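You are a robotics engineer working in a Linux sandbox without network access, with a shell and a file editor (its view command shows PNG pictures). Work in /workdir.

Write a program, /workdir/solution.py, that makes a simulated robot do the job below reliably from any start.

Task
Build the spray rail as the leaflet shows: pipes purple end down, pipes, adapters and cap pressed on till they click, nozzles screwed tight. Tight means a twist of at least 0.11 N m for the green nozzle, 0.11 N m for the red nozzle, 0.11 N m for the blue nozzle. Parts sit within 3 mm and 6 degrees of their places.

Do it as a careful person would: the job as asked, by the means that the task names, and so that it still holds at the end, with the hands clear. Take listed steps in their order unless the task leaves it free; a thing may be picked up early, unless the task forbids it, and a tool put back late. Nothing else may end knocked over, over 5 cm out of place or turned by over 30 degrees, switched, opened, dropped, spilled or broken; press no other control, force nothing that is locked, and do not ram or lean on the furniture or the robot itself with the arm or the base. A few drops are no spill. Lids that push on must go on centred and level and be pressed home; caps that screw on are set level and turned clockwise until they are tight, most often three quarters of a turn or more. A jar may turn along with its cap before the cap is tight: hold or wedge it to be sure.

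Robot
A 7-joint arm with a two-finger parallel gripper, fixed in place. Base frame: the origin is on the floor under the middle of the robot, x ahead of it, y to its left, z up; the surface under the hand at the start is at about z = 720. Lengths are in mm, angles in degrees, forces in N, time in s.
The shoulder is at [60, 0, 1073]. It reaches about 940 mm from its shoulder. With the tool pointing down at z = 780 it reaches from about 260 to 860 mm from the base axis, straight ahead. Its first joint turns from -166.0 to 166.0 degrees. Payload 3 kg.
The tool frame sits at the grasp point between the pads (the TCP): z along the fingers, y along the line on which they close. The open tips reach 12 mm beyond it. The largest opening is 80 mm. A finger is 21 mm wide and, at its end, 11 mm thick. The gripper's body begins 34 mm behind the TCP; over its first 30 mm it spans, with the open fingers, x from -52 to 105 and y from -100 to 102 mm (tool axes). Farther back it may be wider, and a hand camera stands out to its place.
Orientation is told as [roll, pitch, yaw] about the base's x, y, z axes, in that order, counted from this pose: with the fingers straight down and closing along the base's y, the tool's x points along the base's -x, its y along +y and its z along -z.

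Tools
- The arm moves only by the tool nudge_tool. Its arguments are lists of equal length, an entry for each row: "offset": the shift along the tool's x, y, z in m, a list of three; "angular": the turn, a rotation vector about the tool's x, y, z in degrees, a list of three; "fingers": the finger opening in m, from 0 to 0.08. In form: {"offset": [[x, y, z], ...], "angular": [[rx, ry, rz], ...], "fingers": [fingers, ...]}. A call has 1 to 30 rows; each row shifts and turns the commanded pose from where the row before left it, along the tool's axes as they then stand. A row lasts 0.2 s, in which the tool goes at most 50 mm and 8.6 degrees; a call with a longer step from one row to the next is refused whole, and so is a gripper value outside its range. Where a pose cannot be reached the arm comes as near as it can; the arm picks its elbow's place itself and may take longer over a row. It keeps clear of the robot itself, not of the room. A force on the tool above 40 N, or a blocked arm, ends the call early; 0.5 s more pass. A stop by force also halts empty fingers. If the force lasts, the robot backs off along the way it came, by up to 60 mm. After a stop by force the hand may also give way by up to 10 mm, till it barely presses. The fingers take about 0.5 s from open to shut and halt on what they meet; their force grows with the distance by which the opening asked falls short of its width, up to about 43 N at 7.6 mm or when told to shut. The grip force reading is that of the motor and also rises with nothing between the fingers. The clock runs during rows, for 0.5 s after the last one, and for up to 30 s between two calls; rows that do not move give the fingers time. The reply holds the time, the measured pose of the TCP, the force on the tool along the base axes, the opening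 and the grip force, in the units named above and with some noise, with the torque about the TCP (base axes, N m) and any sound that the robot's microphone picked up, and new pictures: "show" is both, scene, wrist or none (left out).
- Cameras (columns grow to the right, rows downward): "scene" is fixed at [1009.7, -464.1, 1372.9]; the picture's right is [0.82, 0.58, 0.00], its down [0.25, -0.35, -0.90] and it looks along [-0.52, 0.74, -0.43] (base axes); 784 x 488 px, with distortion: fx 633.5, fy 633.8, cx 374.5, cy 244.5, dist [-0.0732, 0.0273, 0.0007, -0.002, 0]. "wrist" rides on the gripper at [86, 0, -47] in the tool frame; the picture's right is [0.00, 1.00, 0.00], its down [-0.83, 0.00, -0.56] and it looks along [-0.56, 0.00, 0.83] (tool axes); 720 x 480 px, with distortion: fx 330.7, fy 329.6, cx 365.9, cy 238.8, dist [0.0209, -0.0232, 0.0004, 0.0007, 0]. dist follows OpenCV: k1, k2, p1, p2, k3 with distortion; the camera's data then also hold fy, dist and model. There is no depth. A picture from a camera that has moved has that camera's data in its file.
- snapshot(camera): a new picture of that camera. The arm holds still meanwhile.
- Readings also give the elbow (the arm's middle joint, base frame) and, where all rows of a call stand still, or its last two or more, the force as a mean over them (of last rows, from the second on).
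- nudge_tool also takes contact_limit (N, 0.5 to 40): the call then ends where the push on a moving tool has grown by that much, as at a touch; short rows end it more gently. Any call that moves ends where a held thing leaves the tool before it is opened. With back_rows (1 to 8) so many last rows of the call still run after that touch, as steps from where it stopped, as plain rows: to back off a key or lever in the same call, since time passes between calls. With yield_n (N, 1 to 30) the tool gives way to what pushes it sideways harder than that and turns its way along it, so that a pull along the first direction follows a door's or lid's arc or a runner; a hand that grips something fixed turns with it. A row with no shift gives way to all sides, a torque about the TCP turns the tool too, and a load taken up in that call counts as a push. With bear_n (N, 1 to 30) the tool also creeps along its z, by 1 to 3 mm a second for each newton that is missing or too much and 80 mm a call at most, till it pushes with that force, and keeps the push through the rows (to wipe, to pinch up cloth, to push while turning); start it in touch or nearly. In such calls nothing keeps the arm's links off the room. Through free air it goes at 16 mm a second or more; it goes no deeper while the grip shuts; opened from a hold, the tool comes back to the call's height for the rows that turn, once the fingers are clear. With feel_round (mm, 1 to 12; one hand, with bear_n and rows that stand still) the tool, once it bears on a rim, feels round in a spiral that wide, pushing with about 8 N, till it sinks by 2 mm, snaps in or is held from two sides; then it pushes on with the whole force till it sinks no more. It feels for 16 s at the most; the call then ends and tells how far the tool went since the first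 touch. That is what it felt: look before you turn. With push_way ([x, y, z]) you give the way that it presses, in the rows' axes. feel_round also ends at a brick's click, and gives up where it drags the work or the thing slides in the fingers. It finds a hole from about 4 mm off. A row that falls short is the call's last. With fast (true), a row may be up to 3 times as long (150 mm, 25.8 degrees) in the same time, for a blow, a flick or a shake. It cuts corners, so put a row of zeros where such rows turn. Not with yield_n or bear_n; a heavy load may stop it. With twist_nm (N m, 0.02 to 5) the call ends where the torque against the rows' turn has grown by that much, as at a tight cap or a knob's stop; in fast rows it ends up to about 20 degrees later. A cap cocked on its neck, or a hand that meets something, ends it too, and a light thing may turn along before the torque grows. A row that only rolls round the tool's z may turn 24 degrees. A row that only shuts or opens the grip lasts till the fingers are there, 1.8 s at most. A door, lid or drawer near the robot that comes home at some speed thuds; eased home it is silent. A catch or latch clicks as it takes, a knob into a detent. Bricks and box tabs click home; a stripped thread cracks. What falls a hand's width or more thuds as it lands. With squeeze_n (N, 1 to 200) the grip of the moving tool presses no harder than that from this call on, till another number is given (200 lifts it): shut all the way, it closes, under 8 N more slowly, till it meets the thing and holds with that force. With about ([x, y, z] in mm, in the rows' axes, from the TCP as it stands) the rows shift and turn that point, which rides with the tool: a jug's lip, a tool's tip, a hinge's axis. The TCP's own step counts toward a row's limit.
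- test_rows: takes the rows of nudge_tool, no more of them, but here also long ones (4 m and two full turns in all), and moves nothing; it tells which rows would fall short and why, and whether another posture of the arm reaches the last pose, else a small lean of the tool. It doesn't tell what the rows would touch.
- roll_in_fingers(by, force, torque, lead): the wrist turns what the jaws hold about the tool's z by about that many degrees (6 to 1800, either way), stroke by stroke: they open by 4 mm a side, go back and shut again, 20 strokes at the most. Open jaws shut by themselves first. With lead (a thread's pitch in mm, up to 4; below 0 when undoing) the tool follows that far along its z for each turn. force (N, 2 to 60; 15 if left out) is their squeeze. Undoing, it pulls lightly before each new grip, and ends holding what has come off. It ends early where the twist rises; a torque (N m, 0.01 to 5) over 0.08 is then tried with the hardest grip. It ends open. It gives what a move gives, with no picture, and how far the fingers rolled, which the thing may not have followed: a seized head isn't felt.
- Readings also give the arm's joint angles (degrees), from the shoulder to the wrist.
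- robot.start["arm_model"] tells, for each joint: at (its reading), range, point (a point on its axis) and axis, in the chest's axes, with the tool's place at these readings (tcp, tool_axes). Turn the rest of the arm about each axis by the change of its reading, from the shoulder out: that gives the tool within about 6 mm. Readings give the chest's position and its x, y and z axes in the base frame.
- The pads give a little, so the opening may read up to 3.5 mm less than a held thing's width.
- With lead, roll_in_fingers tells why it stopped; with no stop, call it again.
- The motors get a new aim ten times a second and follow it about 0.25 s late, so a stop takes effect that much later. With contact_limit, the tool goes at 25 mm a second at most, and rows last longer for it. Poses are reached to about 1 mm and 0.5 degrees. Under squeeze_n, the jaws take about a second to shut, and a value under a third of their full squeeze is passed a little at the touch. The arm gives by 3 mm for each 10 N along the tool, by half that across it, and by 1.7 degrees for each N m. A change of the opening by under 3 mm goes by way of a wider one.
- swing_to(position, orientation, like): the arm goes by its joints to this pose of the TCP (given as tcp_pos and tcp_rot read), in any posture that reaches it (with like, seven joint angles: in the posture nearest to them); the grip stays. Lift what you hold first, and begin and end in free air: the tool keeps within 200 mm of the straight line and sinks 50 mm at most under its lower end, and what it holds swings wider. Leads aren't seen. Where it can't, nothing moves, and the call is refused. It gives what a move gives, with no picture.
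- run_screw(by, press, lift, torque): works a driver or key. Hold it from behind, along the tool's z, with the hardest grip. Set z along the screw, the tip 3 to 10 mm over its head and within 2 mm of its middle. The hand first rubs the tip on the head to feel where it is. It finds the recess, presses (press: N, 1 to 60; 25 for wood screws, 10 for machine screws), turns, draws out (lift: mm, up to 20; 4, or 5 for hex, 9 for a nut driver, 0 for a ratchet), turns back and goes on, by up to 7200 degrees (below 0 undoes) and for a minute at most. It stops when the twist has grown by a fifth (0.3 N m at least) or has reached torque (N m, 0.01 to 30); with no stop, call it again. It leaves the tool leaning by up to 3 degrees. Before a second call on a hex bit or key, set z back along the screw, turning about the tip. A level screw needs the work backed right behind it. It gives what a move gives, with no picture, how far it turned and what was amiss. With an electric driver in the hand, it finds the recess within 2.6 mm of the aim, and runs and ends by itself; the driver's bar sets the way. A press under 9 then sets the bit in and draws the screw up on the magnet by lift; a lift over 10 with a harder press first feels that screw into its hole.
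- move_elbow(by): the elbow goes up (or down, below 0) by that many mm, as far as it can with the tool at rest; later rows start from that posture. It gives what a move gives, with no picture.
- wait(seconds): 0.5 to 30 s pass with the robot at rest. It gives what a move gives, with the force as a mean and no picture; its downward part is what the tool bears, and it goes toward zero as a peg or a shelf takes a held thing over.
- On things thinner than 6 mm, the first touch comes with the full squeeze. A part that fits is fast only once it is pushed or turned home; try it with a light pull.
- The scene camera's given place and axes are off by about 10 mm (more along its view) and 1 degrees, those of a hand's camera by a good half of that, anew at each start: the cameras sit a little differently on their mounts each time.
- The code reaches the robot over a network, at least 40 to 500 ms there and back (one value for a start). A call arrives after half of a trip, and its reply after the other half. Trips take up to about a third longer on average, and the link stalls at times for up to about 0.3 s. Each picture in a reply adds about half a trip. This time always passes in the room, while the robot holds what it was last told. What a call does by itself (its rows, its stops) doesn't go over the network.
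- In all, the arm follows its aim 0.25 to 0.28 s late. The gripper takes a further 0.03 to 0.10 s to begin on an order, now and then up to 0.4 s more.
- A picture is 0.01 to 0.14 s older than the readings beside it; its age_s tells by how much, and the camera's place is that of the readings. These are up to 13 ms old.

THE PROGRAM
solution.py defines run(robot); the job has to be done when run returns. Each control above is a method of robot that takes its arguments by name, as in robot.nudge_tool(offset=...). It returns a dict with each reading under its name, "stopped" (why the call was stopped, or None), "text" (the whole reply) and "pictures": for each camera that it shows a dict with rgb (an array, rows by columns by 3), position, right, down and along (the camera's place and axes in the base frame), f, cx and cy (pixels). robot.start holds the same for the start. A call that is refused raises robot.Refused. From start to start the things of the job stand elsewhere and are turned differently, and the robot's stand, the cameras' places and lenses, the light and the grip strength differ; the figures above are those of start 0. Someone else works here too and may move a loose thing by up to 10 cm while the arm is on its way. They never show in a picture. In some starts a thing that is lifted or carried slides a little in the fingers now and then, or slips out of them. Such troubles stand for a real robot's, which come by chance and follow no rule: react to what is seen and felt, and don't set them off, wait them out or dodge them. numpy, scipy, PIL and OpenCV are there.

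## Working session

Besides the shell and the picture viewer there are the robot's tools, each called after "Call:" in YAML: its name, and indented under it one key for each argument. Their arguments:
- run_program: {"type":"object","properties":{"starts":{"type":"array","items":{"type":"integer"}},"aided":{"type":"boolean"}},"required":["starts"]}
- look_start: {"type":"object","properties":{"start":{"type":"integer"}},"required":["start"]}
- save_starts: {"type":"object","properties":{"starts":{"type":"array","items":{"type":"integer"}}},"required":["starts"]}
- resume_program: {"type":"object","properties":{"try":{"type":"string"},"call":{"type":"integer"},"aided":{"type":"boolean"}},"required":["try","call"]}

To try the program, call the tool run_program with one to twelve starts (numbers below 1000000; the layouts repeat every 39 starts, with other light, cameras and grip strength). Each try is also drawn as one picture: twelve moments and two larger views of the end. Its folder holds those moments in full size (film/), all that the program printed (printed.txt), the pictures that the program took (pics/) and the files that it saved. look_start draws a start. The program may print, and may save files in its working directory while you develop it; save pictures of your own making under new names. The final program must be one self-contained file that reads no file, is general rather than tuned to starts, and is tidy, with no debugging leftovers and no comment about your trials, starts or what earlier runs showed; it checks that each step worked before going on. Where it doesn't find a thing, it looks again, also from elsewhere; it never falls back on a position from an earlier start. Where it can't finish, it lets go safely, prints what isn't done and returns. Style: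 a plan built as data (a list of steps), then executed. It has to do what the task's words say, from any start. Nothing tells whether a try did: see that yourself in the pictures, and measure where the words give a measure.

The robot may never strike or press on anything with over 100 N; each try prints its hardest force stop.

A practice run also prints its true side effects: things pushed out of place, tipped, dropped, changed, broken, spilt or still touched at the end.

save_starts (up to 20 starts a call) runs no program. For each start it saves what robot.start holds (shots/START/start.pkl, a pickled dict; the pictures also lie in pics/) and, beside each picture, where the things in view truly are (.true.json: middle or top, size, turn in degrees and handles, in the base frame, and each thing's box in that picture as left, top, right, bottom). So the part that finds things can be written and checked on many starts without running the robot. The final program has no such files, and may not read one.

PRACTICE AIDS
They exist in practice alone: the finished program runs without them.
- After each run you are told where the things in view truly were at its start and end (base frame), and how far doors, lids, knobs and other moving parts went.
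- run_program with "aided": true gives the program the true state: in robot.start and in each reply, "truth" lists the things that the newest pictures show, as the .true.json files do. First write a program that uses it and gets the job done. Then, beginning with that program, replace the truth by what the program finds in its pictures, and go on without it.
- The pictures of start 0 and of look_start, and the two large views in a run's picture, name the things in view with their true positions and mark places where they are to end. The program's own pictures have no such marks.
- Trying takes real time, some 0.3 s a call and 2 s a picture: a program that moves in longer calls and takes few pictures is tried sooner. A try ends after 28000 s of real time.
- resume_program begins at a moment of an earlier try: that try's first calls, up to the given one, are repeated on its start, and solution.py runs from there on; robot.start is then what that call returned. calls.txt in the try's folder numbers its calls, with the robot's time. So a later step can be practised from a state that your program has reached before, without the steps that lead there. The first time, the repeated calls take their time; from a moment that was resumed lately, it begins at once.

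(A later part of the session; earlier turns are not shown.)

```bash
cd /workdir; cut -c1-200 runs/012_start0/log.txt | tail -42; sed -n '/^def run/,$p' runs/012_start0/solution.py
```

```text
snap 15
      [('sho', [417.0, 594.0, 816.0], 144.0, 0), ('pur', [417.0, 594.0, 856.0], 51.0, 0), ('red', [417.0, 594.0, 878.0], 97.0, 0)]
t397.1 turn {'bear_n': 28} [417.1, 595.0, 878.7] [0.0, 0.4, -94.3] F [0.8, -0.6, 28.6] M [0.03, 0.08, 0.13] gap 23.7 42.5 ['out of reach, approached as far as the arm can: row 3 (row 3: joint 7 at its
   Mz 0.043 sd 0.037
snap 16
      [('sho', [417.0, 594.0, 816.0], 144.0, 0), ('pur', [417.0, 594.0, 856.0], 47.0, 0), ('red', [417.0, 594.0, 878.0], 93.0, 0)]
t402.3 turn {'bear_n': 28} [417.1, 594.9, 878.7] [0.1, 0.5, -94.5] F [-0.5, 0.4, 27.6] M [0.03, 0.07, 0.03] gap 23.7 43.0 ['out of reach, approached as far as the arm can: row 1 (row 1: joint 7 at its
   Mz 0.013 sd 0.024
snap 17
      [('sho', [417.0, 594.0, 816.0], 144.0, 0), ('pur', [417.0, 594.0, 856.0], 47.0, 0), ('red', [417.0, 594.0, 878.0], 93.0, 0)]
t409.0 still {'bear_n': 3} [417.0, 594.9, 878.8] [0.1, 0.3, -94.6] F [5.0, 4.5, 1.9] M [0.13, -0.11, 0.01] gap 23.7 42.4 ['mean force: [4.26, 4.12, 5.37]']
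t410.6 grip  [417.0, 594.9, 878.8] [0.1, 0.3, -94.6] F [0.0, -0.1, -1.0] M [0.02, 0.01, -0.06] gap 39.6 0.0 ['mean force: [0.24, 0.01, 0.12]']
snap 18
      [('sho', [417.0, 594.0, 816.0], 144.0, 0), ('pur', [417.0, 594.0, 856.0], 47.0, 0), ('red', [417.0, 594.0, 878.0], 93.0, 0)]
t412.2 grip  [417.0, 594.9, 878.8] [0.1, 0.3, -94.6] F [-1.5, -0.2, 0.1] M [-0.03, 0.03, 0.01] gap 23.7 42.3 ['mean force: [0.09, -0.22, -0.1]']
t413.1 still {'bear_n': 15} [417.0, 594.9, 878.9] [0.1, 0.3, -94.6] F [-0.5, -0.1, 0.1] M [0.01, -0.01, -0.02] gap 23.7 42.4 ['out of reach, approached as far as the arm can: row 1 (row 1: joint 7 at 
t414.3 back {'bear_n': 15} [417.1, 595.0, 878.8] [0.0, 0.3, -90.7] F [-2.3, -4.3, 18.1] M [-0.14, 0.06, -0.11] gap 23.7 43.3 
snap 19
      [('sho', [417.0, 594.0, 816.0], 145.0, 0), ('pur', [417.0, 594.0, 856.0], 50.0, 0), ('red', [417.0, 594.0, 878.0], 97.0, 0)]
t415.9 back {'bear_n': 15} [417.0, 595.0, 878.8] [0.0, 0.1, -86.9] F [-0.9, 0.0, 15.6] M [0.0, 0.05, -0.16] gap 23.7 43.4 
snap 20
      [('sho', [417.0, 594.0, 816.0], 145.0, 0), ('pur', [417.0, 594.0, 856.0], 54.0, 0), ('red', [417.0, 594.0, 878.0], 101.0, 0)]
t417.6 back {'bear_n': 15} [417.1, 595.0, 878.8] [0.0, 0.2, -83.0] F [-2.8, -2.4, 15.8] M [-0.08, 0.09, -0.1] gap 23.7 43.1 
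snap 21
      [('sho', [417.0, 594.0, 816.0], 145.0, 0), ('pur', [417.0, 594.0, 856.0], 57.0, 0), ('red', [417.0, 594.0, 878.0], 105.0, 0)]
t419.1 back {'bear_n': 15} [417.0, 595.0, 878.8] [0.0, 0.2, -79.0] F [-2.4, -2.4, 15.2] M [-0.08, 0.1, -0.14] gap 23.7 42.7 
snap 22
      [('sho', [417.0, 594.0, 816.0], 145.0, 0), ('pur', [417.0, 594.0, 856.0], 60.0, 0), ('red', [417.0, 594.0, 878.0], 109.0, 0)]
t420.7 back {'bear_n': 15} [416.8, 595.1, 878.8] [0.1, 0.0, -74.7] F [-3.2, -2.4, 14.9] M [-0.05, 0.14, -0.1] gap 23.7 43.0 
snap 23
      [('sho', [417.0, 594.0, 816.0], 145.0, 0), ('pur', [417.0, 594.0, 856.0], 63.0, 0), ('red', [417.0, 594.0, 878.0], 113.0, 0)]
t422.3 back {'bear_n': 15} [416.8, 595.0, 878.8] [0.0, 0.2, -71.0] F [-2.5, -2.8, 14.5] M [-0.12, 0.16, -0.13] gap 23.7 43.0 
snap 24
      [('sho', [417.0, 594.0, 816.0], 145.0, 0), ('pur', [417.0, 594.0, 856.0], 66.0, 0), ('red', [417.0, 594.0, 878.0], 117.0, 0)]
t423.8 back {'bear_n': 15} [416.7, 595.1, 878.8] [0.0, 0.0, -66.8] F [-2.0, -3.2, 15.0] M [-0.1, 0.19, -0.14] gap 23.7 43.2 
snap 25
      [('sho', [417.0, 594.0, 816.0], 145.0, 0), ('pur', [417.0, 594.0, 856.0], 68.0, 0), ('red', [417.0, 594.0, 878.0], 121.0, 0)]
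t425.4 back {'bear_n': 15} [416.7, 595.0, 878.8] [0.0, 0.2, -62.6] F [-2.7, -3.3, 15.8] M [-0.09, 0.11, -0.09] gap 23.7 42.8 
snap 26
      [('sho', [417.0, 594.0, 816.0], 145.0, 0), ('pur', [417.0, 594.0, 856.0], 68.0, 0), ('red', [417.0, 594.0, 878.0], 125.0, 0)]
t428.2 still {'bear_n': 3} [416.6, 594.9, 878.8] [0.0, 0.2, -62.4] F [0.4, -0.5, 2.4] M [0.01, -0.01, -0.02] gap 23.7 42.9 ['mean force: [-0.32, -0.92, 4.07]']
t429.4 grip  [416.6, 594.9, 878.0] [0.0, 0.2, -62.4] F [-0.2, -0.7, -0.4] M [0.03, -0.02, 0.0] gap 39.7 0.0 ['mean force: [0.09, -0.2, 0.5]']
def run(robot):
    a = Arm(robot); a.g=40
    a.fine(P(S[1]+[0,.3],881),attitude(0))
    a.grip(0,1)
    for f,n in ((5,4),(15,5),(28,8)):
        a.still(6,bear_n=f)
        for k in range(n):
            a.rows([[0,0,0]]*3,[[0,0,2]]*3,'turn',bear_n=f); mz(a,3); tr(a)
    a.still(8,bear_n=3); a.grip(40); tr(a)
    a.grip(0,1); a.still(5,bear_n=15)
    for k in range(8):
        a.rows([[0,0,0]]*2,[[0,0,-2]]*2,'back',bear_n=15); tr(a)
    a.still(8,bear_n=3);a.grip(40)
```

```bash
cd /workdir; grep -h "feel_round" runs/0*/solution.py | sort -u | cut -c1-200; grep -h -i "feel\|felt\|twist" runs/0*/log.txt runs/0*/printed.txt | cut -c1-420 | head; tail -5 runs/007_start0/calls.txt | cut -c1-200
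```

```text
t207.3 turn {'bear_n': 5, 'twist_nm': 0.1} [417.5, 592.4, 890.5] [0.0, 0.0, 80.2] F [-2.3, -0.3, 4.9] M [0.03, 0.04, 0.0] gap 24.0 43.3 
t216.9 turn {'bear_n': 5, 'twist_nm': 0.1} [415.6, 593.2, 886.3] [0.0, -0.4, 80.2] F [-2.6, 5.1, 4.1] M [0.07, 0.08, 0.01] gap 26.5 43.0 
t225.2 turn {'bear_n': 5, 'twist_nm': 0.1} [416.1, 593.5, 883.1] [0.1, -0.3, 80.1] F [-0.4, 5.1, 3.9] M [0.16, 0.17, -0.02] gap 23.8 42.8 
t233.8 turn {'bear_n': 5, 'twist_nm': 0.1} [416.1, 592.9, 878.9] [0.1, -0.2, 80.3] F [-1.1, 0.9, 2.6] M [0.07, 0.09, -0.01] gap 24.3 43.0 
t242.3 turn {'bear_n': 5, 'twist_nm': 0.1} [416.4, 592.3, 876.4] [0.4, 0.0, 80.0] F [-3.8, -1.0, 5.0] M [-0.02, 0.2, 0.01] gap 24.2 43.2 
t250.8 turn {'bear_n': 5, 'twist_nm': 0.1} [416.8, 592.7, 874.3] [0.2, 0.2, 80.2] F [-2.4, -1.2, 4.7] M [-0.05, 0.22, -0.01] gap 23.8 42.9 
130 187.4 s nudge_tool
131 187.7 s snapshot
132 189.9 s nudge_tool
133 191.2 s wait
134 191.5 s snapshot
```

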